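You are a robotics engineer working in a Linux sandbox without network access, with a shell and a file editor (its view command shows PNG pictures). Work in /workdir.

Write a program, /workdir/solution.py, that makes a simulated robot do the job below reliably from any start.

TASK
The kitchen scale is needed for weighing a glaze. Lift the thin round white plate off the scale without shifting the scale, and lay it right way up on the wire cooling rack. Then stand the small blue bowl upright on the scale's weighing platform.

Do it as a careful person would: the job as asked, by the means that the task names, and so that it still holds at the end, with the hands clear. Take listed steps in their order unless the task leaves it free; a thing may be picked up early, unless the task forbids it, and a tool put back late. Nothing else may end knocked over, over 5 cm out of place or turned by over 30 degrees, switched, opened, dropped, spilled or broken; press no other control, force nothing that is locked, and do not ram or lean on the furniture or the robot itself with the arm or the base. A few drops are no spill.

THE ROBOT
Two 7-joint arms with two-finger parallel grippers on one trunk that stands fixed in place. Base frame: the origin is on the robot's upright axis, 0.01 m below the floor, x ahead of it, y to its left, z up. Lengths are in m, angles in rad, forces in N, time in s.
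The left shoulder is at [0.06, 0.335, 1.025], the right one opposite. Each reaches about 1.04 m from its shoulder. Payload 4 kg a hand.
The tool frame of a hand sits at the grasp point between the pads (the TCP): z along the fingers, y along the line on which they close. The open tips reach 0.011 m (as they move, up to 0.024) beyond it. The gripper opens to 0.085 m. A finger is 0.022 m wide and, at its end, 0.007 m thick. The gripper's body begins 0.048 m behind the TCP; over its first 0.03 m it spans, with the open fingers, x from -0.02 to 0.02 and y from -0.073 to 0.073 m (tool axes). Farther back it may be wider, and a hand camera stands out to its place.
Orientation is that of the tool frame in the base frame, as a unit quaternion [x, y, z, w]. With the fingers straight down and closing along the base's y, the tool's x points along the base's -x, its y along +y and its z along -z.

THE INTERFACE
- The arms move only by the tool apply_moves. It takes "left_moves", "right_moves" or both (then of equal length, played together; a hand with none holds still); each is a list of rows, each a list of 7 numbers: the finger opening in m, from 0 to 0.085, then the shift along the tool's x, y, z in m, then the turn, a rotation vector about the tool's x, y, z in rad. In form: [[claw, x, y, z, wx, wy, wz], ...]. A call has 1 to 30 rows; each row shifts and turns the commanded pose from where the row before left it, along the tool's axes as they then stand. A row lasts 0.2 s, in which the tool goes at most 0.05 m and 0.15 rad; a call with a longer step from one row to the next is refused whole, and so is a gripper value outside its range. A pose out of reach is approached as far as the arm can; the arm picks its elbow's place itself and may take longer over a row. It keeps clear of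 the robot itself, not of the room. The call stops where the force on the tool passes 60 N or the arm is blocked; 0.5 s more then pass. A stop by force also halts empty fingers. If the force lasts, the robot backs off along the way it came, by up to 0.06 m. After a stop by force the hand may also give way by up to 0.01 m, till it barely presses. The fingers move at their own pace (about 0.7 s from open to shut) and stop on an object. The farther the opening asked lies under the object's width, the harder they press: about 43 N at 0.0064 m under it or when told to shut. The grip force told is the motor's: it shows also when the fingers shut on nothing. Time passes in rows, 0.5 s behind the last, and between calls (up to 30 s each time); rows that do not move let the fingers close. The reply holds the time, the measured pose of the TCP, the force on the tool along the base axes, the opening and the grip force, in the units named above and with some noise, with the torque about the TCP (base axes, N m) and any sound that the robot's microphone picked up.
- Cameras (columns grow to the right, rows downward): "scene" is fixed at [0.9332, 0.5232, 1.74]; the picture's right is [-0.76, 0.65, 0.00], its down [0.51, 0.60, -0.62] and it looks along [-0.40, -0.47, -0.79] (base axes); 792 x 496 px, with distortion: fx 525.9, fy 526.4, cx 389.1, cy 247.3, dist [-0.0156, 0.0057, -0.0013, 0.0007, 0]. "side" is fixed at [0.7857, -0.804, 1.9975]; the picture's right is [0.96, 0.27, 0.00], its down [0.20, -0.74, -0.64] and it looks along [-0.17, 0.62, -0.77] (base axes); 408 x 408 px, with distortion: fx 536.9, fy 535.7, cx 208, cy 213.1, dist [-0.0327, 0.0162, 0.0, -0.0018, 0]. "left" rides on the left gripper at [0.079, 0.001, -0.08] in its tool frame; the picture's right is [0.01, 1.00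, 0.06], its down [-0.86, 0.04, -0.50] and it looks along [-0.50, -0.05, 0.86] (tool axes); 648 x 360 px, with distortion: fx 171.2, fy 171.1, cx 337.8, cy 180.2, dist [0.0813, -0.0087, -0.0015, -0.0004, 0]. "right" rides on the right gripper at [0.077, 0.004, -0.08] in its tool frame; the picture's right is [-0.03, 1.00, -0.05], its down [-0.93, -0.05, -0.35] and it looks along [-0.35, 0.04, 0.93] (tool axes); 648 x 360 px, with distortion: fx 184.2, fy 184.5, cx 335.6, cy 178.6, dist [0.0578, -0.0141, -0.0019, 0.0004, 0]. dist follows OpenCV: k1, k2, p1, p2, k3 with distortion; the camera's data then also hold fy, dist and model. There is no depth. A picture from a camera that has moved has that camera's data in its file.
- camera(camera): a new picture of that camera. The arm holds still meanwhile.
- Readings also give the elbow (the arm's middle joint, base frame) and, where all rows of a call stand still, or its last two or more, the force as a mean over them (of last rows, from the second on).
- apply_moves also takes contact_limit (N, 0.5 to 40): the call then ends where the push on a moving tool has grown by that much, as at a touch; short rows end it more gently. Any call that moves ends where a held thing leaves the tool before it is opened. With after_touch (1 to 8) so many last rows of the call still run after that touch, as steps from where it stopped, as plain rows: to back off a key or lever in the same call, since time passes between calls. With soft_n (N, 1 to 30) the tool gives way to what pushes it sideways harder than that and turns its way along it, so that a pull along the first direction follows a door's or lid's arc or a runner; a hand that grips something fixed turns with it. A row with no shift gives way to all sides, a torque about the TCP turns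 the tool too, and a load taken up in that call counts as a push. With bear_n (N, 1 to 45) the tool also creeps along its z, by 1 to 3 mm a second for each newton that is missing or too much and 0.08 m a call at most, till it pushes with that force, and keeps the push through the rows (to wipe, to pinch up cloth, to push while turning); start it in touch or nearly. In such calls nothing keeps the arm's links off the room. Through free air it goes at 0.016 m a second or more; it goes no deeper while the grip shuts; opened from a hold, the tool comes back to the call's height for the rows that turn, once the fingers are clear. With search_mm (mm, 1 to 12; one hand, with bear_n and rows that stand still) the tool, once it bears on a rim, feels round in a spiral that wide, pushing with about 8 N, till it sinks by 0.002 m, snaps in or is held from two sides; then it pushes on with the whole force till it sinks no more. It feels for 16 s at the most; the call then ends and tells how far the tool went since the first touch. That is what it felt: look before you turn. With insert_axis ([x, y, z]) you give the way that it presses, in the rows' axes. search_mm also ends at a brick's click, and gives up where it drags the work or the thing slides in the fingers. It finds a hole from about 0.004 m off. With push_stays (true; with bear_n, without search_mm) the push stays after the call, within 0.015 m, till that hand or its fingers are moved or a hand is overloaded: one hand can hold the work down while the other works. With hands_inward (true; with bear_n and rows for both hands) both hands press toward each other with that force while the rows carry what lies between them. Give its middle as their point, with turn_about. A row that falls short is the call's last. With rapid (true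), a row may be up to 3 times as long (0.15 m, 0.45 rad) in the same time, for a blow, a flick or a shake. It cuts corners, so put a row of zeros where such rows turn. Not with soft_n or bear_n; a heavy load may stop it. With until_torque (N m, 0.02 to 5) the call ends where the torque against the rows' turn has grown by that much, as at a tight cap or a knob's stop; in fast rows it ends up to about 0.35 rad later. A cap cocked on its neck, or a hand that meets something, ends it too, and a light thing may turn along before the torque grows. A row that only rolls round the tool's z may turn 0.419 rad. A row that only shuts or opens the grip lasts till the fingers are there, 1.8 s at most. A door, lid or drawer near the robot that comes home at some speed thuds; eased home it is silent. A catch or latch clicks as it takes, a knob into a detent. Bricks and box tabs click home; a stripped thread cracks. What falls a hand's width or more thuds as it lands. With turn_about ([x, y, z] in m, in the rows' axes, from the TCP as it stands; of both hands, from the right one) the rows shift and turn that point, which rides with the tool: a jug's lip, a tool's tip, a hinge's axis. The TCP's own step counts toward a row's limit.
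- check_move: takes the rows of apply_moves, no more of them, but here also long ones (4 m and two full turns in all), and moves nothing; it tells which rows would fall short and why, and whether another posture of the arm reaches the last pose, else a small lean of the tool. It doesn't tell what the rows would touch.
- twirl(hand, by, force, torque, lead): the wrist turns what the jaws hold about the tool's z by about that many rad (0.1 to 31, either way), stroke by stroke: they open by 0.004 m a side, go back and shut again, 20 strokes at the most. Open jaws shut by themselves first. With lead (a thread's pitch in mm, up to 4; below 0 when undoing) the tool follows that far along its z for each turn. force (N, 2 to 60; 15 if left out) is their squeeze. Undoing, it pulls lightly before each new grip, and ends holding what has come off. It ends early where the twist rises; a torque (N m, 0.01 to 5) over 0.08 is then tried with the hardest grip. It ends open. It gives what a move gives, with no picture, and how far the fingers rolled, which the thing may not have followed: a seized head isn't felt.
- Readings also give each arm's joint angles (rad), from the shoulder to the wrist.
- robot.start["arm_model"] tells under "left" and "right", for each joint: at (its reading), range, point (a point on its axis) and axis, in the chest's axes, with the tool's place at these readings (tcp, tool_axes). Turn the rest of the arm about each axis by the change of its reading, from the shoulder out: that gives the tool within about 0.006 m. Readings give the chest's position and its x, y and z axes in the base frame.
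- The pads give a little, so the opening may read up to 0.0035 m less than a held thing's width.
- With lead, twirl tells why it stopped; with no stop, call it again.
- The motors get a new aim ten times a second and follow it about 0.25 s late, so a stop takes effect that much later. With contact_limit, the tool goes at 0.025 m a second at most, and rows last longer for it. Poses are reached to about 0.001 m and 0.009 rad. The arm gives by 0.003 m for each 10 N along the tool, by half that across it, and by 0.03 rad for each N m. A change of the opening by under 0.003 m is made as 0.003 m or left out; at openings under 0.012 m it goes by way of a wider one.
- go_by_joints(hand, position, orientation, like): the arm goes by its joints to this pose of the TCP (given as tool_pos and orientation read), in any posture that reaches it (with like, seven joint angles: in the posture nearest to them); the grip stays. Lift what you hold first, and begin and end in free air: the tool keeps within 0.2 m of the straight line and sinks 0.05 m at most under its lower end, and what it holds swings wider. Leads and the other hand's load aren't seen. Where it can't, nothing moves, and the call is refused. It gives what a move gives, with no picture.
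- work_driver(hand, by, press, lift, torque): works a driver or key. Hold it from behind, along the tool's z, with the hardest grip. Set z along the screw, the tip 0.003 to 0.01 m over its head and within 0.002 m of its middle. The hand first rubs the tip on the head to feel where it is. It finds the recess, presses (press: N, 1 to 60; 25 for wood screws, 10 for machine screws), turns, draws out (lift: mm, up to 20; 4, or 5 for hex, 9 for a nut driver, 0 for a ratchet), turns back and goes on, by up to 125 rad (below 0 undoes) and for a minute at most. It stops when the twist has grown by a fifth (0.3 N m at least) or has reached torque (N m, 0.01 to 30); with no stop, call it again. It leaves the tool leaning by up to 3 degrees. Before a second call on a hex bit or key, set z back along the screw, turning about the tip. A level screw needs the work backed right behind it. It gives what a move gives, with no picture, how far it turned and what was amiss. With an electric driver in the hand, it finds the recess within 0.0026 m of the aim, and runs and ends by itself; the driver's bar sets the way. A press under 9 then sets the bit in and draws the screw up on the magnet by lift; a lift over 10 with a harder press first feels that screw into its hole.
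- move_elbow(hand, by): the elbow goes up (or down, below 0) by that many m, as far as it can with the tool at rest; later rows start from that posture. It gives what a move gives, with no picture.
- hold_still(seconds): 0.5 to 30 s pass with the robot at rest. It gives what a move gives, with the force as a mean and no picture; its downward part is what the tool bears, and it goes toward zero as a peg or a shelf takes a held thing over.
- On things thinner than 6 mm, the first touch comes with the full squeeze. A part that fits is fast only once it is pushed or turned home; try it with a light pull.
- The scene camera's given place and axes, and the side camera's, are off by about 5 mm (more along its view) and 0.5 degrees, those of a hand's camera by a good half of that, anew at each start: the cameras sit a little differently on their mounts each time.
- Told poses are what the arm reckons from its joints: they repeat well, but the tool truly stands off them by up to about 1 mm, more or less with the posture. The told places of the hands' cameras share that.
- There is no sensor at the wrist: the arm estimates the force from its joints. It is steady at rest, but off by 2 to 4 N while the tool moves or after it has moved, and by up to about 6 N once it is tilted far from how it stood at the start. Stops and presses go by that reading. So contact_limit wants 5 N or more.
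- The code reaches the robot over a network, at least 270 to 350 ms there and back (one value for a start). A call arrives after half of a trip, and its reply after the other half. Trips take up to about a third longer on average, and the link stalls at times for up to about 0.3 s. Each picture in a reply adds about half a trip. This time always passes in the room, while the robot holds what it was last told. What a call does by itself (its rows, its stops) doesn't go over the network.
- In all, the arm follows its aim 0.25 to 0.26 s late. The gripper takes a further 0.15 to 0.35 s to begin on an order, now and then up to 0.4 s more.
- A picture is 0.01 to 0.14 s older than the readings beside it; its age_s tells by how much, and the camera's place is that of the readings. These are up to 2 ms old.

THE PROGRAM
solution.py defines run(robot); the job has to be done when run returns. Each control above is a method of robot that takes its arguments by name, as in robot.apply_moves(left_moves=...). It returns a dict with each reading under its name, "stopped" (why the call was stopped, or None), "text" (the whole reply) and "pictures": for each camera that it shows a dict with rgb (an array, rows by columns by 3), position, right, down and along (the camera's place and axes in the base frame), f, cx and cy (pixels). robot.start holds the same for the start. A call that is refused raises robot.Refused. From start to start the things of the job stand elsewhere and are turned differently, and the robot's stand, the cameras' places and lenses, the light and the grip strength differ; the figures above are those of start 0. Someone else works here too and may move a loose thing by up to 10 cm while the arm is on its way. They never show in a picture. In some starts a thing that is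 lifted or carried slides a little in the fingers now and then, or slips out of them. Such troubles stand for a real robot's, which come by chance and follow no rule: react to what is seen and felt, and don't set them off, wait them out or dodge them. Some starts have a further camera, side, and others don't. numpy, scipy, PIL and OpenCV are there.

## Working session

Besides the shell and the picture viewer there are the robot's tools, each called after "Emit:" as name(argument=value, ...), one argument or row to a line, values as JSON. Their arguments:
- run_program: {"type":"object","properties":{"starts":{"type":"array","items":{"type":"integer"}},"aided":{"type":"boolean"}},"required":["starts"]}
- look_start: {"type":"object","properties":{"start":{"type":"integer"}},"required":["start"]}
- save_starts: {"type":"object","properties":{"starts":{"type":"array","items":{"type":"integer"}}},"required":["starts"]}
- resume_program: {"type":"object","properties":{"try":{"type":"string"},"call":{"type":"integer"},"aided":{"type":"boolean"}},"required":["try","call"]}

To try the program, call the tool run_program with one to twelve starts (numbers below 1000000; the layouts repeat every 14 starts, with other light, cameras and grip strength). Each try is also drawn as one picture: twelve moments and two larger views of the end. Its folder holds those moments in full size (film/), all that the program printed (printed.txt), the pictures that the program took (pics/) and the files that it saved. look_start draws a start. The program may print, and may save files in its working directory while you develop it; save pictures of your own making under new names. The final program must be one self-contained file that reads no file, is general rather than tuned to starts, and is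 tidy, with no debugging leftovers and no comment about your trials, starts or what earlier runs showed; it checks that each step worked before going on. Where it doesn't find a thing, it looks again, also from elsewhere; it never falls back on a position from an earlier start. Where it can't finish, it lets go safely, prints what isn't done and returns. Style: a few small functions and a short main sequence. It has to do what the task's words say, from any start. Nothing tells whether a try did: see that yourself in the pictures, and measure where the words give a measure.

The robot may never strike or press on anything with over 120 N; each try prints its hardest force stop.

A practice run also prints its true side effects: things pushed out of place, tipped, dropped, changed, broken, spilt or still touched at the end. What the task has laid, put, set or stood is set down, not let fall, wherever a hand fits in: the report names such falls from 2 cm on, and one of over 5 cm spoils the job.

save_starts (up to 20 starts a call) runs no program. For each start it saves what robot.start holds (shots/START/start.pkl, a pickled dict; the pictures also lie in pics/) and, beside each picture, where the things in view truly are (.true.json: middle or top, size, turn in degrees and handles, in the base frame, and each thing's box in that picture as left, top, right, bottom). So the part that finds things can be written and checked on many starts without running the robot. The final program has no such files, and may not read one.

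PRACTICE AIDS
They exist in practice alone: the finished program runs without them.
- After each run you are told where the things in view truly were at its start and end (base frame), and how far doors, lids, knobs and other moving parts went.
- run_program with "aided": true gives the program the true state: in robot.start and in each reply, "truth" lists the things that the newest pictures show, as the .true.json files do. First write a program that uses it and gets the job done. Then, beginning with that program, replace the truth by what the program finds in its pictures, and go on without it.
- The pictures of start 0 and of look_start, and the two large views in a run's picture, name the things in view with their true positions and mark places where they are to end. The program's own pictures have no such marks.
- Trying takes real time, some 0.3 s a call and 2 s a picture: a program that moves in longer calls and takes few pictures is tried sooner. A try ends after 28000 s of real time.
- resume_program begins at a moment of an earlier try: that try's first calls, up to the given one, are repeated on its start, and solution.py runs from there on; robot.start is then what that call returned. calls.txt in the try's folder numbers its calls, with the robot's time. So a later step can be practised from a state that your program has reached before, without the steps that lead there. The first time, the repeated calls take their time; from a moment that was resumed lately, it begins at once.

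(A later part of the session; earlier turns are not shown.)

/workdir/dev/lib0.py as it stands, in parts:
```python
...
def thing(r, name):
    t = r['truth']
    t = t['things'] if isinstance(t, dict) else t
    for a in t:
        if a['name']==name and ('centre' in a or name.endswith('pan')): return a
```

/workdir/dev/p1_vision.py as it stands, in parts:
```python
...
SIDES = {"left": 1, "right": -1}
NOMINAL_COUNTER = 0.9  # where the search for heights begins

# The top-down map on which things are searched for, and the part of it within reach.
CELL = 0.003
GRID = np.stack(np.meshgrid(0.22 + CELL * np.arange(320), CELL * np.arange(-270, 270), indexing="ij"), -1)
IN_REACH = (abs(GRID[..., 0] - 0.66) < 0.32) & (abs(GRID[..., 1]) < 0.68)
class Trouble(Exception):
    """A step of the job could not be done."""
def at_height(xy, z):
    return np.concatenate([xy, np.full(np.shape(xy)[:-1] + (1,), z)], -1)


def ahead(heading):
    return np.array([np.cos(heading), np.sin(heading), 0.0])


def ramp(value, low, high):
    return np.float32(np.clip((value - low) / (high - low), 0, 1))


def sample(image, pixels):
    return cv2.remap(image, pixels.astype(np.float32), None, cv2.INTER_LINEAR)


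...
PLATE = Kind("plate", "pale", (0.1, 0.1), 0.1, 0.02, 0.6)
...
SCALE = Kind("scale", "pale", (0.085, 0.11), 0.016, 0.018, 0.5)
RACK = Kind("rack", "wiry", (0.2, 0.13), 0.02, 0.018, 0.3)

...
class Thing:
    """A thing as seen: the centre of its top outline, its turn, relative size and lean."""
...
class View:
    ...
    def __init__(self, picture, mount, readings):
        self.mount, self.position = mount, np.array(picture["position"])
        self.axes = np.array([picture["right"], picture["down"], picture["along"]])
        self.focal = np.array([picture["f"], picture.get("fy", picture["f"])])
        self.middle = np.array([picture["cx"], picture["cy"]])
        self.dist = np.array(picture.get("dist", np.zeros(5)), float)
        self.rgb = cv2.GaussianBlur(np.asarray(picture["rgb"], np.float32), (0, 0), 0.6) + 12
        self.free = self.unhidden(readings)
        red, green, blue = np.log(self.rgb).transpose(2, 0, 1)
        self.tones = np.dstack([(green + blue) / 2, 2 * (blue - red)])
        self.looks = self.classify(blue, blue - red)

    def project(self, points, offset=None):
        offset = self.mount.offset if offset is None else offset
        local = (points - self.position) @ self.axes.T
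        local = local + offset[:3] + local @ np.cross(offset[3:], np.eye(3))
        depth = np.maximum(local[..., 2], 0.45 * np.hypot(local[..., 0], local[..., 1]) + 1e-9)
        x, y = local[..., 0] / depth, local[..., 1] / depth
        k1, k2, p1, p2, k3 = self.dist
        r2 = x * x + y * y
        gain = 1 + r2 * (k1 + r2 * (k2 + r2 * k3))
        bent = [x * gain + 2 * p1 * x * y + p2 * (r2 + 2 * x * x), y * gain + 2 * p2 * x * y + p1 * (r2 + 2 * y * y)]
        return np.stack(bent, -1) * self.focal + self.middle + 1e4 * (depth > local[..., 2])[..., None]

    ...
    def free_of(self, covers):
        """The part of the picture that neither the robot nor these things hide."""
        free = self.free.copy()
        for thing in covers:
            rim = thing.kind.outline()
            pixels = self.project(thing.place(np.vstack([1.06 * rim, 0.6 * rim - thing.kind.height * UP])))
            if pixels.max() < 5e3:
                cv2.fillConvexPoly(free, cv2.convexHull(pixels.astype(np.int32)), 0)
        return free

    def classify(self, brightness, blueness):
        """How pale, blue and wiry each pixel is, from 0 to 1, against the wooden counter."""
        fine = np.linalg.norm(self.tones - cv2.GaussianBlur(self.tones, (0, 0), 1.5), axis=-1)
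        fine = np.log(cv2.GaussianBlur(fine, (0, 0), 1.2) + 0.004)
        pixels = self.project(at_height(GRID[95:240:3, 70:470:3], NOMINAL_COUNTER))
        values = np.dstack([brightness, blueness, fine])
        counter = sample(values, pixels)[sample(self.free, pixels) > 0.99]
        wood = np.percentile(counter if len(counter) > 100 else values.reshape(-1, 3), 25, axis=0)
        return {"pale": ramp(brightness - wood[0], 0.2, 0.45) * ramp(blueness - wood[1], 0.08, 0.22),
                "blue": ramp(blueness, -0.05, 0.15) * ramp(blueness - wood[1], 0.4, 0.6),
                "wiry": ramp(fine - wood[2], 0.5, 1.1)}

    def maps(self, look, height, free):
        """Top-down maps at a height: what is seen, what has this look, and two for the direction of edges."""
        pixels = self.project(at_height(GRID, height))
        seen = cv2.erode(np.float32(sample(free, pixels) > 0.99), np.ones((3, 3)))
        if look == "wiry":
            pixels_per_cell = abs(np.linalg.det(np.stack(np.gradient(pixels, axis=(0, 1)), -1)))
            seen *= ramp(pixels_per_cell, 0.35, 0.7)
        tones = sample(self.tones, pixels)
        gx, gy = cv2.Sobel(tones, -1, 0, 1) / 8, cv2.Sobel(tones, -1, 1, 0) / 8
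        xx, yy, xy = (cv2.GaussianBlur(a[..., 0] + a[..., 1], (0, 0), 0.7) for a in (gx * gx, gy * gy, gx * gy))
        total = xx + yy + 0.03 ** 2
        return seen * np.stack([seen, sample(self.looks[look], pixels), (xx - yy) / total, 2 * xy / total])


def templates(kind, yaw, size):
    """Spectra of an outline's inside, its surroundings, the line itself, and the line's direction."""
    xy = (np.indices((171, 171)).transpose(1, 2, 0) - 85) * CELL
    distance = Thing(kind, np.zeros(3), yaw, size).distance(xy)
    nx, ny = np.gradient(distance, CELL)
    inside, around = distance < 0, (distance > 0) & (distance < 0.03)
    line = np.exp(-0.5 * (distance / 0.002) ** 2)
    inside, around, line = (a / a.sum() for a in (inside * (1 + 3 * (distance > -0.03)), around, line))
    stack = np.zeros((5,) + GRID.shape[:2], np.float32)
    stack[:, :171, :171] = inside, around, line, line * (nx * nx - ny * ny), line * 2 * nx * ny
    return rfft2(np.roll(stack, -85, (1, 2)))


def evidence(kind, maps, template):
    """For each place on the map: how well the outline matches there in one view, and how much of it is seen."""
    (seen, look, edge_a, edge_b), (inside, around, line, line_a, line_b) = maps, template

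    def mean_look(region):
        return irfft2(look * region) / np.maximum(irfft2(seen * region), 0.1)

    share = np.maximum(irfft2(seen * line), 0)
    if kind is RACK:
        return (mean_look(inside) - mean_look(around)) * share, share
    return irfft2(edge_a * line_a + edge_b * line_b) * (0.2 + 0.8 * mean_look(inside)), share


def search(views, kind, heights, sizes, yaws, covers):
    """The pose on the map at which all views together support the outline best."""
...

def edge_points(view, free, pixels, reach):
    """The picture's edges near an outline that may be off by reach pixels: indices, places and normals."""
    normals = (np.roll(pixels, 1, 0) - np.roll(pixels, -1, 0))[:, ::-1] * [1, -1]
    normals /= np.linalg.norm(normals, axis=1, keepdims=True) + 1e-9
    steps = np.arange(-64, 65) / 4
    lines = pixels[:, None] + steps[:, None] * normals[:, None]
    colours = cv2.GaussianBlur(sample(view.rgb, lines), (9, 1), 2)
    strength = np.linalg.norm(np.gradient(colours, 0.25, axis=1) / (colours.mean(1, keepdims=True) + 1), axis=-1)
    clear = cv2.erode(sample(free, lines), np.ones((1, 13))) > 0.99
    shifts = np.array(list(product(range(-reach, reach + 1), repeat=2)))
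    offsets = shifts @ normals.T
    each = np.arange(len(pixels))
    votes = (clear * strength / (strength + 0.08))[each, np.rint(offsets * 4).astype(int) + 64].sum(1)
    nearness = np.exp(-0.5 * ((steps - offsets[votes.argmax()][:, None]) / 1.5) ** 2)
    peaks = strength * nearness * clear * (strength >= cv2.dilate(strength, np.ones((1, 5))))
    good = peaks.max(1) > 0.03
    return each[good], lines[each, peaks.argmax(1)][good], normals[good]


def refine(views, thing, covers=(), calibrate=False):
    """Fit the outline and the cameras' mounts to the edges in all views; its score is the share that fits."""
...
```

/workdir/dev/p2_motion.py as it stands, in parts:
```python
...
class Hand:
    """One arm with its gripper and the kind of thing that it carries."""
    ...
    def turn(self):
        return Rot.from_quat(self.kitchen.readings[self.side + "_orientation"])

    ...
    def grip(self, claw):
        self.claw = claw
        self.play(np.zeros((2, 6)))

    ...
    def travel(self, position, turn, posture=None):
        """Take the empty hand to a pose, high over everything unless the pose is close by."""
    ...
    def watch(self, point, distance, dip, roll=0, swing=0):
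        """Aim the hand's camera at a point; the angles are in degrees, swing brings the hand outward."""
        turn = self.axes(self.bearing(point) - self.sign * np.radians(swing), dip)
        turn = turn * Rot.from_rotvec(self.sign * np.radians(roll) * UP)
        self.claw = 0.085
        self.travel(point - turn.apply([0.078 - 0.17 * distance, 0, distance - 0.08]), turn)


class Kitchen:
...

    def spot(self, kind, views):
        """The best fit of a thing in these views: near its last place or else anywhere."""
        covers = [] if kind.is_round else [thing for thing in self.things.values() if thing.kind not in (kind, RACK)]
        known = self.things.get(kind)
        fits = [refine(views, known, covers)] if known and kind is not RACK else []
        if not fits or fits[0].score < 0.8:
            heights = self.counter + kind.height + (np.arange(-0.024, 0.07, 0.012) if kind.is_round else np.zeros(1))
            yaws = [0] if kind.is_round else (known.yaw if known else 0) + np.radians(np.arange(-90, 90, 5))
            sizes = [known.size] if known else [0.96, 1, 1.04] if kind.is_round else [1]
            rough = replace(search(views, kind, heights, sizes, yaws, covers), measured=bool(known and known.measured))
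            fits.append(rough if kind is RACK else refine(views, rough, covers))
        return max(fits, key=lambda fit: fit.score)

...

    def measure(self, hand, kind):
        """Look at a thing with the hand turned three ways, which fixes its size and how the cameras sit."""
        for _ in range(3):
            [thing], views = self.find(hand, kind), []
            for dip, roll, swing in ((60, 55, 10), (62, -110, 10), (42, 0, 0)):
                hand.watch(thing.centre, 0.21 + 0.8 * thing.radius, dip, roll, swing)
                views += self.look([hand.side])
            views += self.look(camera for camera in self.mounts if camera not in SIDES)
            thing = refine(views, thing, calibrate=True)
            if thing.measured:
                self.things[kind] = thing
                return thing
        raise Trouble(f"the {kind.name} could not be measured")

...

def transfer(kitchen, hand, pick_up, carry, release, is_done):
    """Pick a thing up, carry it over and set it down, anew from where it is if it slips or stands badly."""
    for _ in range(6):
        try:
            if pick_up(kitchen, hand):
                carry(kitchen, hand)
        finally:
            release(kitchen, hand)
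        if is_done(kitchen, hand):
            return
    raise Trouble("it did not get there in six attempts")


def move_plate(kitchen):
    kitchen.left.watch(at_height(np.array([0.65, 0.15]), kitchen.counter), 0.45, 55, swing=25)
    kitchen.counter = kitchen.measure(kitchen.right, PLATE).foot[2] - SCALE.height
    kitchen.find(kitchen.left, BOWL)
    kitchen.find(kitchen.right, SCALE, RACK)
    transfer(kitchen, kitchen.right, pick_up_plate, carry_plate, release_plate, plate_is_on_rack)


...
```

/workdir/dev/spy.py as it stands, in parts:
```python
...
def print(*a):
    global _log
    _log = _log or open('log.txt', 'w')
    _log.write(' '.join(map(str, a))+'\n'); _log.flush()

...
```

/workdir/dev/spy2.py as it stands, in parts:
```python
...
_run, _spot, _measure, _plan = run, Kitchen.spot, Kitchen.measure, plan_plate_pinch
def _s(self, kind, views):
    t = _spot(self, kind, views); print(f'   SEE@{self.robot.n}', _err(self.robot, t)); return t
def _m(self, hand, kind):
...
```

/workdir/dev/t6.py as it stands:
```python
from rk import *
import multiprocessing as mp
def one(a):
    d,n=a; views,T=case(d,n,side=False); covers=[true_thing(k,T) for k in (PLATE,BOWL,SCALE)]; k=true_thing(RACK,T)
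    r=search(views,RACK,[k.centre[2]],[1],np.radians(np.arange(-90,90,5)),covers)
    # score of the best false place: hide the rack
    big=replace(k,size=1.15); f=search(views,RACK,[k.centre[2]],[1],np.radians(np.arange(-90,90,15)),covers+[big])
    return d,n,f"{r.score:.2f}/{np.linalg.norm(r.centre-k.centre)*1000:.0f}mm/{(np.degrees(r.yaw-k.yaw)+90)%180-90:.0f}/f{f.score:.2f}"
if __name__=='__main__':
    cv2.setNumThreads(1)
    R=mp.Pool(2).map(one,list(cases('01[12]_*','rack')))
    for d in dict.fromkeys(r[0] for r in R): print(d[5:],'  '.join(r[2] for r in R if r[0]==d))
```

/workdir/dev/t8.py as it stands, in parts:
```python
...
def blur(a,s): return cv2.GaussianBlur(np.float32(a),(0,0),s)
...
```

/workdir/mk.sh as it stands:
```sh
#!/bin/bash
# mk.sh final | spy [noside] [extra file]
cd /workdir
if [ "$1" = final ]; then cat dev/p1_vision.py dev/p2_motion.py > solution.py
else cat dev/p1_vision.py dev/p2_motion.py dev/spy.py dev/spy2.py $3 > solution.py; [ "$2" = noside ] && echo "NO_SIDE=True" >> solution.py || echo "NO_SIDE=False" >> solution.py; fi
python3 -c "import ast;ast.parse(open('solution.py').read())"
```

View /workdir/dbg/rk.png

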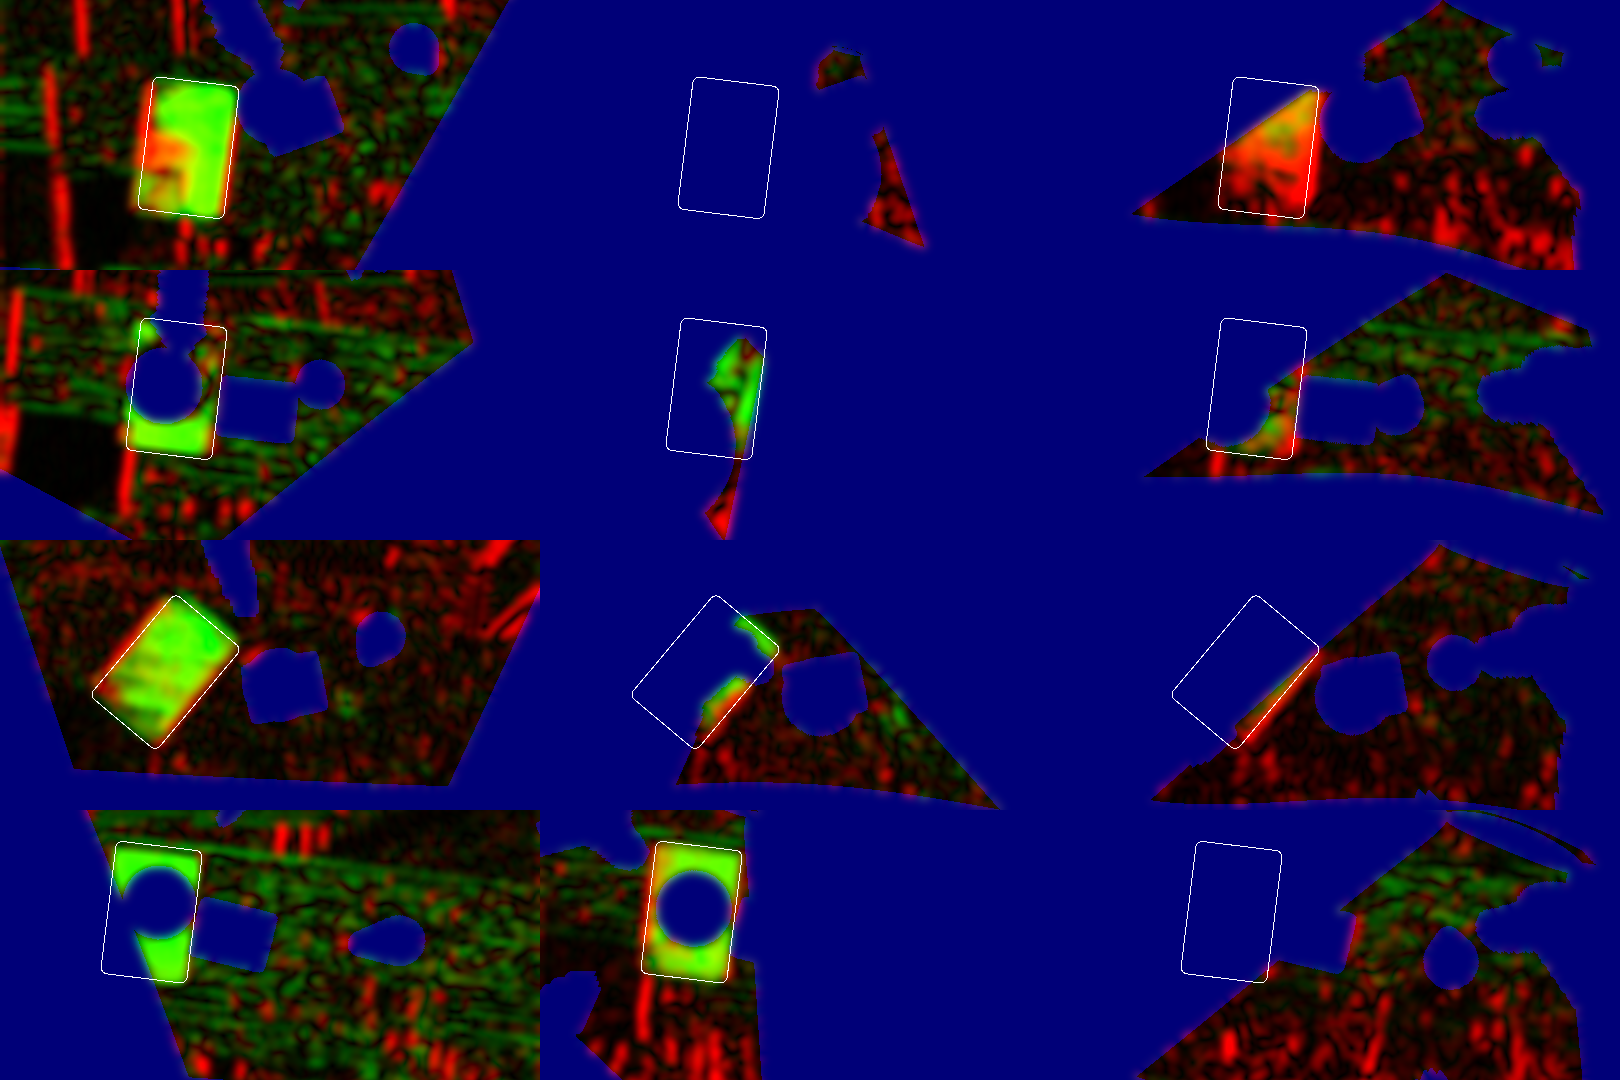

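```bash
cd /workdir && python3 - <<'EOF'
s=open('dev/p1_vision.py').read()
s=s.replace('''        if look == "wiry":
            pixels_per_cell = abs(np.linalg.det(np.stack(np.gradient(pixels, axis=(0, 1)), -1)))
            seen *= ramp(pixels_per_cell, 0.35, 0.7)
''','')
s=s.replace('''def sample(image''','''def blur(image, width):
    return cv2.GaussianBlur(np.float32(image), (0, 0), width)


def sample(image''')
s=s.replace('cv2.GaussianBlur(np.asarray(picture["rgb"], np.float32), (0, 0), 0.6)','blur(picture["rgb"], 0.6)')
s=s.replace('cv2.GaussianBlur(self.tones, (0, 0), 1.5)','blur(self.tones, 1.5)').replace('cv2.GaussianBlur(fine, (0, 0), 1.2)','blur(fine, 1.2)').replace('cv2.GaussianBlur(a[..., 0] + a[..., 1], (0, 0), 0.7)','blur(a[..., 0] + a[..., 1], 0.7)')
a=s.index('def evidence'); b=s.index('def edge_points')
s=s[:a]+'''def mean_within(region, values, seen, least):
    """From spectra: for each place, the mean over the seen part of a region, counted as at least this share."""
    return irfft2(values * region) / np.maximum(irfft2(seen * region), least)


def best_place(kind, scores, height, yaw, size):
    cell = np.unravel_index((IN_REACH * scores).argmax(), scores.shape)
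    return Thing(kind, at_height(GRID[cell], height), yaw, size, score=float(IN_REACH[cell] * scores[cell]))


def search_outline(views, kind, heights, sizes, yaws, covers):
    """The pose on the map at which all views together show the thing's outline and colour best."""
    found = []
    for height in heights:
        maps = [rfft2(view.maps(kind.look, height, view.free_of(covers))) for view in views]
        for size, yaw in product(sizes, yaws):
            (inside, _, line, line_a, line_b), total, weight = templates(kind, yaw, size), 0, 0.3
            for view, (seen, look, edge_a, edge_b) in zip(views, maps):
                match = irfft2(edge_a * line_a + edge_b * line_b) * (0.2 + 0.8 * mean_within(inside, look, seen, 0.1))
                slack = 3 + 2 * int(view.mount.spread[0] / 0.0024)
                total += 0.7 * cv2.dilate(match, np.ones((slack, slack))) + 0.3 * match
                weight += np.maximum(irfft2(seen * line), 0)
            found.append(best_place(kind, total / weight, height, yaw, size))
    return max(found, key=lambda thing: thing.score)


def search_rack(views, height, covers):
    """The pose on the map whose outline best encloses two crossing sets of evenly spaced wires."""
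    def wires(spacing, heading):
        phase = np.float32(GRID @ ahead(heading)[:2] * 2 * np.pi / spacing)
        cos, sin = np.cos(phase), np.sin(phase)
        return np.array([2 * np.hypot(blur(detail * cos, 5), blur(detail * sin, 5)) for detail in details])

    seen, details = zip(*(view.detail(height, view.free_of(covers)) for view in views))
    seen, found = np.float32(np.any([blur(part, 4) > 0.8 for part in seen], 0)), []
    for yaw in np.radians(np.arange(-90, 90, 5)):
        mesh = seen * ramp((wires(0.0125, yaw) + 0.6 * wires(0.0325, yaw + np.pi / 2)).max(0), 0.5, 0.85)
        inside, around = mean_within(templates(RACK, yaw, 1.0)[:2], rfft2(mesh), rfft2(seen), 0.5)
        found.append(best_place(RACK, inside - around, height, yaw, 1.0))
    return max(found, key=lambda thing: thing.score)


'''+s[b:]
s=s.replace('''

def templates(''','''
    def detail(self, height, free):
        """Top-down maps at a height: what is seen sharply, and its fine pattern at an even contrast."""
        pixels = self.project(at_height(GRID, height))
        pixels_per_cell = abs(np.linalg.det(np.stack(np.gradient(pixels, axis=(0, 1)), -1)))
        seen, tone = (sample(free, pixels) > 0.99) & (pixels_per_cell > 0.4), sample(self.tones[..., 0], pixels)
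        pattern = seen * (tone - blur(tone * seen, 4) / (blur(seen, 4) + 1e-3))
        return seen, pattern / np.sqrt(blur(pattern ** 2, 3) + 0.03 ** 2)


def templates(''',1)
open('dev/p1_vision.py','w').write(s)
s=open('dev/t6.py').read()
s=s.replace("search(views,RACK,[k.centre[2]],[1],np.radians(np.arange(-90,90,5)),covers)","search_rack(views,k.centre[2],covers)").replace("search(views,RACK,[k.centre[2]],[1],np.radians(np.arange(-90,90,15)),covers+[big])","search_rack(views,k.centre[2],covers+[big])")
open('dev/t6.py','w').write(s)
EOF
grep -n "def detail" -B4 dev/p1_vision.py | cut -c1-80; time python3 dev/t6.py
```

```text
214-        xx, yy, xy = (blur(a[..., 0] + a[..., 1], 0.7) for a in (gx * gx, gy
215-        total = xx + yy + 0.03 ** 2
216-        return seen * np.stack([seen, sample(self.looks[look], pixels), (xx 
217-
218:    def detail(self, height, free):
011_start20 0.76/1mm/2/f0.21  0.76/3mm/2/f0.06  0.58/3mm/2/f0.16  0.68/4mm/2/f0.05
011_start21 0.71/15mm/1/f0.50  0.73/14mm/1/f0.49  0.59/10mm/1/f0.21  0.61/11mm/1/f0.22
011_start22 0.79/10mm/-2/f0.03  0.79/10mm/-2/f0.03  0.60/14mm/-2/f0.16  0.79/11mm/-2/f0.04
011_start24 0.72/18mm/-2/f0.41  0.67/26mm/3/f0.22  0.61/16mm/-2/f0.32  0.77/12mm/3/f0.27
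011_start25 0.78/16mm/2/f0.72  0.83/17mm/2/f0.32  0.65/16mm/2/f0.31  0.78/13mm/2/f0.21
011_start26 0.78/17mm/2/f0.22  0.72/15mm/2/f0.06  0.71/16mm/2/f0.18  0.76/16mm/3/f0.07
011_start27 0.52/22mm/1/f0.43  0.50/20mm/1/f0.08  0.70/20mm/1/f0.10  0.78/16mm/1/f0.07
011_start29 0.68/17mm/0/f0.25  0.71/20mm/0/f0.06  0.50/29mm/0/f0.23  0.70/16mm/0/f0.06
011_start30 0.80/22mm/-2/f0.09  0.79/26mm/-2/f0.06  0.73/16mm/3/f0.23  0.75/18mm/-2/f0.06
011_start31 0.69/17mm/1/f0.24  0.70/20mm/1/f0.04  0.65/17mm/1/f0.23  0.74/9mm/1/f0.04
011_start32 0.80/6mm/-3/f0.32  0.79/4mm/2/f0.12  0.59/4mm/2/f0.19  0.81/2mm/2/f0.11
011_start33 0.70/3mm/0/f0.29  0.71/3mm/0/f0.09  0.54/8mm/0/f0.24  0.71/4mm/0/f0.10
012_start34 0.68/6mm/-3/f0.31  0.67/5mm/-3/f0.03  0.63/2mm/-3/f0.03  0.64/4mm/-3/f0.17  0.75/3mm/-3/f0.05
012_start35 0.69/10mm/1/f0.05  0.80/10mm/1/f0.06  0.72/10mm/1/f0.15  0.71/8mm/1/f0.06
012_start36 0.69/7mm/3/f0.06  0.71/7mm/3/f0.06  0.58/10mm/3/f0.11  0.60/5mm/-2/f0.06
012_start37 0.75/16mm/2/f0.62  0.89/16mm/2/f0.05  0.66/16mm/2/f0.19  0.75/4mm/2/f0.05
012_start38 0.68/2mm/-2/f0.40  0.68/40mm/-2/f0.07  0.54/4mm/-2/f0.13  0.75/1mm/-2/f0.08
012_start39 0.82/25mm/2/f0.62  0.81/23mm/2/f0.05  0.68/25mm/2/f0.20  0.75/15mm/2/f0.07
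012_start41 0.71/10mm/1/f0.71  0.75/13mm/1/f0.68  0.58/11mm/1/f0.54  0.75/8mm/1/f0.51
012_start42 0.71/17mm/3/f0.30  0.73/16mm/3/f0.12  0.52/15mm/3/f0.20  0.69/11mm/3/f0.10
012_start44 0.81/14mm/-2/f0.41  0.82/16mm/-2/f0.06  0.65/9mm/3/f0.20  0.79/10mm/3/f0.08
012_start45 0.69/26mm/1/f0.22  0.67/26mm/1/f0.04  0.54/11mm/1/f0.22  0.59/1mm/1/f0.04
012_start46 0.80/19mm/2/f0.38  0.81/17mm/2/f0.08  0.60/17mm/2/f0.22  0.76/14mm/2/f0.08
012_start47 0.84/6mm/0/f0.42  0.85/8mm/0/f0.06  0.79/10mm/0/f0.25  0.83/9mm/0/f0.08
real	3m54.310s
user	6m50.040s
sys	0m17.065s
```

```bash
cd /workdir && python3 - <<'EOF'
s=open('dev/p1_vision.py').read()
s=s.replace('''            if pixels.max() < 5e3:
                cv2.fillConvexPoly''','''            pixels = pixels[pixels.max(1) < OUT_OF_SIGHT / 2]
            if len(pixels):
                cv2.fillConvexPoly''').replace('+ 1e4 * (depth','+ OUT_OF_SIGHT * (depth')
s=s.replace('''NOMINAL_COUNTER = 0.9  # where the search for heights begins
''','''NOMINAL_COUNTER = 0.9  # where the search for heights begins
OUT_OF_SIGHT = 1e4  # added to the pixel of a point beside or behind a camera
''').replace('0.02, 0.018, 0.3)','0.02, 0.018, 0.4)')
open('dev/p1_vision.py','w').write(s)

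s=open('dev/p2_motion.py').read()
a=s.index('    def spot('); b=s.index('    def measure(')
s=s[:a]+'''    def spot(self, kind):
        """The best fit of a thing in the newest views: near its last place, or else anywhere."""
        covers = [] if kind.is_round else [thing for thing in self.things.values() if thing.kind not in (kind, RACK)]
        top, known = self.counter + kind.height, self.things.get(kind)
        if kind is RACK:
            return search_rack(self.views, top, covers)
        fits = [refine(self.views, known, covers)] if known else []
        if not fits or fits[0].score < 0.8:
            heights = top + np.arange(-0.024, 0.07, 0.012) if kind.is_round else [top]
            yaws = [0] if kind.is_round else (known.yaw if known else 0) + np.radians(np.arange(-90, 90, 5))
            rough = search_outline(self.views, kind, heights, [known.size] if known else [0.96, 1, 1.04], yaws, covers)
            fits.append(refine(self.views, replace(rough, measured=bool(known and known.measured)), covers))
        return max(fits, key=lambda fit: fit.score)

    def find(self, scout, *kinds):
        """Find things in new pictures of all cameras; if need be the empty scout hand looks from elsewhere."""
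        home, claw = (scout.position, scout.turn), scout.claw
        self.views = self.look(self.mounts)
        for kind in kinds:
            lookouts = [None, (0.42, 50, 0, 0), (0.48, 45, -60, 30), (0.48, 45, 60, 15)]
            while (thing := self.spot(kind)).score < kind.min_score:
                if not lookouts:
                    raise Trouble(f"the {kind.name} is nowhere to be seen")
                if lookout := lookouts.pop(0):
                    in_front = at_height(scout.shoulder[:2] * [1, 0.6] + [0.6, 0], self.counter)
                    scout.watch(self.things[kind].centre if kind in self.things else in_front, *lookout)
                self.views = self.look(self.mounts)
            self.things[kind] = thing
        if np.linalg.norm(scout.position - home[0]) > 0.01:
            scout.claw = claw
            scout.travel(*home)
        return [self.things[kind] for kind in kinds]

'''+s[b:]
a=s.index('def transfer('); b=s.index('def move_plate')
s=s[:a]+'''def transfer(kitchen, hand, pick_up, carry, release, is_done):
    """Pick a thing up, carry it over and set it down, anew from where it is if it slips or stands badly."""
    for _ in range(6):
        try:
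            if pick_up(kitchen, hand):
                carry(kitchen, hand)
        except (Trouble, kitchen.robot.Refused) as trouble:
            print(f"Breaking off this attempt: {trouble}.")
        release(kitchen, hand)
        if is_done(kitchen, hand):
            return
    raise Trouble("six attempts failed")


'''+s[b:]
open('dev/p2_motion.py','w').write(s)
s=open('dev/spy2.py').read().replace('def _s(self, kind, views)','def _s(self, kind)').replace('_spot(self, kind, views)','_spot(self, kind)')
open('dev/spy2.py','w').write(s)
EOF
cat > dev/fault.py <<'EOF'

_move = Hand.move
_state = {}
def _faulty(self, position, turn=None, step=0.04, **o):
    key = self.load
    rng = _state.setdefault('rng', np.random.default_rng(int(abs(self.kitchen.robot.start['pictures']['scene']['rgb'].astype(int).sum())) % 99991))
    if key and step >= 0.012 and _state.get(key) != 'done':
        goal = self.kitchen.things[RACK if key is PLATE else SCALE].centre
        left = _state.setdefault(key, rng.uniform(0.1, 0.9) * np.linalg.norm((goal - self.kitchen.things[key].centre)[:2]))
        d = np.linalg.norm(position - self.position)
        if d < left: _state[key] -= d
        else:
            _state[key] = 'done'; f = left / d
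            _move(self, self.position + f * (position - self.position), self.turn * Rot.from_rotvec(f * (self.turn.inv() * turn).as_rotvec()), step)
            print('!!!! DROP', key.name)
            self.load = None; self.claw = 0.024
            if key is PLATE: _move(self, self.position - 0.028 * ahead(self.heading), None, 0.006)
            else: self.grip(0.024)
            self.grip(0); self.load = key
            return False
    return _move(self, position, turn, step, **o)
Hand.move = _faulty
EOF
./mk.sh spy side dev/fault.py
```

```text
(no output)
```

Emit:
run_program(
  starts=[48,49,50,51,52,53,54,55],
  aided=true,
)

```text
start 48: the program ran to its end; ended at 292 s after 184 calls; force stops 0; side effects: none; picture: runs/013_start48/film.png
truly, at the start (base frame, m): side plate middle [0.632, 0.067, 0.923], turned -160.0 degrees; cooling rack top [0.722, -0.246, 0.914], turned -7.0 degrees; small bowl middle [0.456, 0.459, 0.932], turned 103.0 degrees; kitchen scale pan top [0.632, 0.067, 0.913], turned -160.0 degrees; kitchen scale middle [0.626, 0.084, 0.904], turned -160.0 degrees; kitchen scale tare button middle [0.545, 0.145, 0.914], slid to -0.0 (shut 0.0, open 0.002); cooling rack middle [0.722, -0.246, 0.905], turned -7.0 degrees; whisk middle [0.721, 0.37, 0.922], turned -82.0 degrees
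truly, at the end (base frame, m): side plate middle [0.716, -0.242, 0.923], turned 169.0 degrees; cooling rack top [0.722, -0.246, 0.913], turned -7.0 degrees; small bowl middle [0.634, 0.063, 0.95], turned 49.0 degrees; kitchen scale pan top [0.632, 0.067, 0.913], turned -160.0 degrees; kitchen scale tare button middle [0.545, 0.145, 0.914], slid to -0.0 (shut 0.0, open 0.002); kitchen scale middle [0.626, 0.084, 0.904], turned -160.0 degrees; cooling rack middle [0.722, -0.246, 0.904], turned -7.0 degrees; whisk middle [0.721, 0.37, 0.922], turned -82.0 degrees; measuring jug middle [0.859, 0.344, 0.968], turned -61.0 degrees
truly, parts that move: kitchen scale tare button slides from 0 (shut) to 2 (open) mm: -0 at the start, -0 to -0 on the way, -0 at the end
Done: the plate lies on the rack and the bowl stands on the scale.

start 49: the program ran to its end; ended at 297 s after 188 calls; force stops 0; side effects: none; picture: runs/013_start49/film.png
truly, at the start (base frame, m): side plate middle [0.686, -0.018, 0.921], turned 176.0 degrees; cooling rack top [0.79, -0.318, 0.911], turned -171.0 degrees; small bowl middle [0.697, 0.356, 0.93], turned -60.0 degrees; kitchen scale pan top [0.686, -0.018, 0.911], turned 176.0 degrees; kitchen scale tare button middle [0.638, 0.09, 0.912], slid to -0.0 (shut 0.0, open 0.002)
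truly, at the end (base frame, m): side plate middle [0.791, -0.323, 0.921], turned -177.0 degrees; cooling rack top [0.79, -0.318, 0.911], turned -171.0 degrees; small bowl middle [0.687, -0.018, 0.948], turned -46.0 degrees; kitchen scale pan top [0.686, -0.018, 0.911], turned 176.0 degrees; kitchen scale tare button middle [0.638, 0.09, 0.912], slid to -0.0 (shut 0.0, open 0.002); kitchen scale middle [0.687, 0.0, 0.902], turned 176.0 degrees; cooling rack middle [0.79, -0.318, 0.902], turned -171.0 degrees; whisk middle [0.798, 0.287, 0.92], turned -104.0 degrees
truly, parts that move: kitchen scale tare button slides from 0 (shut) to 2 (open) mm: -0 at the start, -0 to -0 on the way, -0 at the end
Done: the plate lies on the rack and the bowl stands on the scale.

start 50: the program ran to its end; ended at 286 s after 172 calls; force stops 0; side effects: none; picture: runs/013_start50/film.png
truly, at the start (base frame, m): side plate middle [0.696, -0.014, 0.918], turned 170.0 degrees; cooling rack top [0.747, -0.328, 0.908], turned 2.0 degrees; small bowl middle [0.696, 0.305, 0.927], turned -142.0 degrees; kitchen scale pan top [0.696, -0.014, 0.908], turned 170.0 degrees; kitchen scale middle [0.7, 0.004, 0.899], turned 170.0 degrees; kitchen scale tare button middle [0.661, 0.099, 0.909], slid to -0.0 (shut 0.0, open 0.002); cooling rack middle [0.747, -0.328, 0.899], turned 2.0 degrees
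truly, at the end (base frame, m): side plate middle [0.747, -0.323, 0.918], turned 104.0 degrees; cooling rack top [0.747, -0.328, 0.908], turned 2.0 degrees; small bowl middle [0.699, -0.011, 0.945], turned -163.0 degrees; kitchen scale pan top [0.696, -0.014, 0.908], turned 170.0 degrees; kitchen scale tare button middle [0.661, 0.099, 0.909], slid to -0.0 (shut 0.0, open 0.002); kitchen scale middle [0.7, 0.004, 0.899], turned 170.0 degrees; cooling rack middle [0.747, -0.328, 0.899], turned 2.0 degrees; whisk middle [0.828, 0.266, 0.917], turned -130.0 degrees
truly, parts that move: kitchen scale tare button slides from 0 (shut) to 2 (open) mm: -0 at the start, -0 to -0 on the way, -0 at the end
Done: the plate lies on the rack and the bowl stands on the scale.

start 51: the program ran to its end; ended at 335 s after 200 calls; force stops 0; side effects: none; picture: runs/013_start51/film.png
truly, at the start (base frame, m): side plate middle [0.649, -0.132, 0.932], turned 166.0 degrees; cooling rack top [0.585, -0.357, 0.922], turned 173.0 degrees; small bowl middle [0.679, 0.297, 0.941], turned -115.0 degrees; kitchen scale pan top [0.649, -0.132, 0.922], turned 166.0 degrees; cooling rack middle [0.585, -0.357, 0.913], turned 173.0 degrees; kitchen scale tare button middle [0.622, -0.017, 0.923], slid to -0.0 (shut 0.0, open 0.002); kitchen scale middle [0.654, -0.114, 0.913], turned 166.0 degrees; whisk middle [0.793, 0.16, 0.931], turned -119.0 degrees
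truly, at the end (base frame, m): side plate middle [0.584, -0.367, 0.933], turned 101.0 degrees; cooling rack top [0.579, -0.365, 0.923], turned 172.0 degrees; small bowl middle [0.651, -0.13, 0.959], turned -144.0 degrees; kitchen scale pan top [0.649, -0.132, 0.922], turned 166.0 degrees; cooling rack middle [0.579, -0.365, 0.914], turned 172.0 degrees; kitchen scale tare button middle [0.622, -0.017, 0.923], slid to -0.0 (shut 0.0, open 0.002); kitchen scale middle [0.654, -0.114, 0.913], turned 166.0 degrees; measuring jug middle [0.885, 0.042, 0.977], turned -60.0 degrees; whisk middle [0.793, 0.16, 0.931], turned -119.0 degrees
truly, parts that move: kitchen scale tare button slides from 0 (shut) to 2 (open) mm: -0 at the start, -0 to -0 on the way, -0 at the end
Done: the plate lies on the rack and the bowl stands on the scale.

start 52: the program ran to its end; ended at 237 s after 151 calls; force stops 0; side effects: none; picture: runs/013_start52/film.png
truly, at the start (base frame, m): side plate middle [0.789, -0.024, 0.919], turned 175.0 degrees; cooling rack top [0.744, -0.316, 0.909], turned -178.0 degrees; small bowl middle [0.66, 0.28, 0.928], turned 104.0 degrees; kitchen scale pan top [0.789, -0.024, 0.909], turned 175.0 degrees; kitchen scale tare button middle [0.744, 0.085, 0.91], slid to -0.0 (shut 0.0, open 0.002); cooling rack middle [0.744, -0.316, 0.9], turned -178.0 degrees
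truly, at the end (base frame, m): side plate middle [0.763, -0.288, 0.919], turned 166.0 degrees; cooling rack top [0.744, -0.316, 0.909], turned -178.0 degrees; small bowl middle [0.789, -0.024, 0.946], turned 78.0 degrees; kitchen scale pan top [0.789, -0.024, 0.909], turned 175.0 degrees; kitchen scale tare button middle [0.744, 0.085, 0.91], slid to -0.0 (shut 0.0, open 0.002); cooling rack middle [0.744, -0.316, 0.9], turned -178.0 degrees; kitchen scale middle [0.791, -0.006, 0.9], turned 175.0 degrees; whisk middle [0.887, 0.262, 0.918], turned -80.0 degrees
truly, parts that move: kitchen scale tare button slides from 0 (shut) to 2 (open) mm: -0 at the start, -0 to -0 on the way, -0 at the end
Done: the plate lies on the rack and the bowl stands on the scale.

start 53: the program ran to its end; ended at 274 s after 172 calls; force stops 0; side effects: none; picture: runs/013_start53/film.png
truly, at the start (base frame, m): side plate middle [0.696, -0.056, 0.92], turned 174.0 degrees; cooling rack top [0.635, -0.282, 0.91], turned 173.0 degrees; small bowl middle [0.644, 0.159, 0.928], turned -180.0 degrees; kitchen scale pan top [0.696, -0.056, 0.91], turned 174.0 degrees; cooling rack middle [0.635, -0.282, 0.901], turned 173.0 degrees; kitchen scale tare button middle [0.653, 0.054, 0.911], slid to -0.0 (shut 0.0, open 0.002); kitchen scale middle [0.698, -0.038, 0.901], turned 174.0 degrees
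truly, at the end (base frame, m): side plate middle [0.649, -0.282, 0.92], turned 153.0 degrees; cooling rack top [0.635, -0.282, 0.91], turned 173.0 degrees; small bowl middle [0.695, -0.056, 0.946], turned 166.0 degrees; kitchen scale pan top [0.696, -0.056, 0.91], turned 174.0 degrees; cooling rack middle [0.635, -0.282, 0.901], turned 173.0 degrees; kitchen scale tare button middle [0.652, 0.053, 0.911], slid to -0.0 (shut 0.0, open 0.002); kitchen scale middle [0.698, -0.038, 0.901], turned 174.0 degrees; whisk middle [0.827, 0.24, 0.918], turned -82.0 degrees
truly, parts that move: kitchen scale tare button slides from 0 (shut) to 2 (open) mm: -0 at the start, -0 to -0 on the way, -0 at the end
Done: the plate lies on the rack and the bowl stands on the scale.

start 54: the program ran to its end; ended at 285 s after 176 calls; force stops 0; side effects: none; picture: runs/013_start54/film.png
truly, at the start (base frame, m): side plate middle [0.685, 0.088, 0.931], turned -160.0 degrees; cooling rack top [0.743, -0.262, 0.921], turned -2.0 degrees; small bowl middle [0.518, 0.342, 0.94], turned 22.0 degrees; kitchen scale pan top [0.685, 0.088, 0.921], turned -160.0 degrees; kitchen scale tare button middle [0.598, 0.167, 0.922], slid to -0.0 (shut 0.0, open 0.002); kitchen scale middle [0.679, 0.105, 0.912], turned -160.0 degrees; cooling rack middle [0.743, -0.262, 0.912], turned -2.0 degrees
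truly, at the end (base frame, m): side plate middle [0.738, -0.267, 0.931], turned -168.0 degrees; cooling rack top [0.743, -0.262, 0.921], turned -3.0 degrees; small bowl middle [0.686, 0.089, 0.958], turned -6.0 degrees; kitchen scale pan top [0.685, 0.088, 0.921], turned -160.0 degrees; kitchen scale tare button middle [0.598, 0.167, 0.922], slid to -0.0 (shut 0.0, open 0.002); kitchen scale middle [0.679, 0.105, 0.912], turned -160.0 degrees; cooling rack middle [0.743, -0.262, 0.912], turned -3.0 degrees; whisk middle [0.816, 0.387, 0.93], turned -92.0 degrees
truly, parts that move: kitchen scale tare button slides from 0 (shut) to 2 (open) mm: -0 at the start, -0 to -0 on the way, -0 at the end
Done: the plate lies on the rack and the bowl stands on the scale.

start 55: the program ran to its end; ended at 327 s after 191 calls; force stops 0; side effects: none; picture: runs/013_start55/film.png
truly, at the start (base frame, m): side plate middle [0.699, -0.008, 0.931], turned -171.0 degrees; cooling rack top [0.693, -0.325, 0.922], turned -156.0 degrees; small bowl middle [0.556, 0.316, 0.94], turned 39.0 degrees; kitchen scale pan top [0.699, -0.008, 0.921], turned -171.0 degrees; kitchen scale tare button middle [0.629, 0.086, 0.922], slid to -0.0 (shut 0.0, open 0.002)
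truly, at the end (base frame, m): side plate middle [0.704, -0.317, 0.932], turned 155.0 degrees; cooling rack top [0.693, -0.325, 0.922], turned -156.0 degrees; small bowl middle [0.632, 0.134, 0.95], turned 31.0 degrees; kitchen scale pan top [0.699, -0.008, 0.921], turned -171.0 degrees; cooling rack middle [0.693, -0.325, 0.913], turned -156.0 degrees; kitchen scale middle [0.696, 0.009, 0.912], turned -171.0 degrees; kitchen scale tare button middle [0.629, 0.086, 0.922], slid to -0.0 (shut 0.0, open 0.002)
truly, parts that move: kitchen scale tare button slides from 0 (shut) to 2 (open) mm: -0 at the start, -0 to 0.6 on the way, -0 at the end
Not done: stand the bowl on the scale (the bowl is nowhere to be seen).
```

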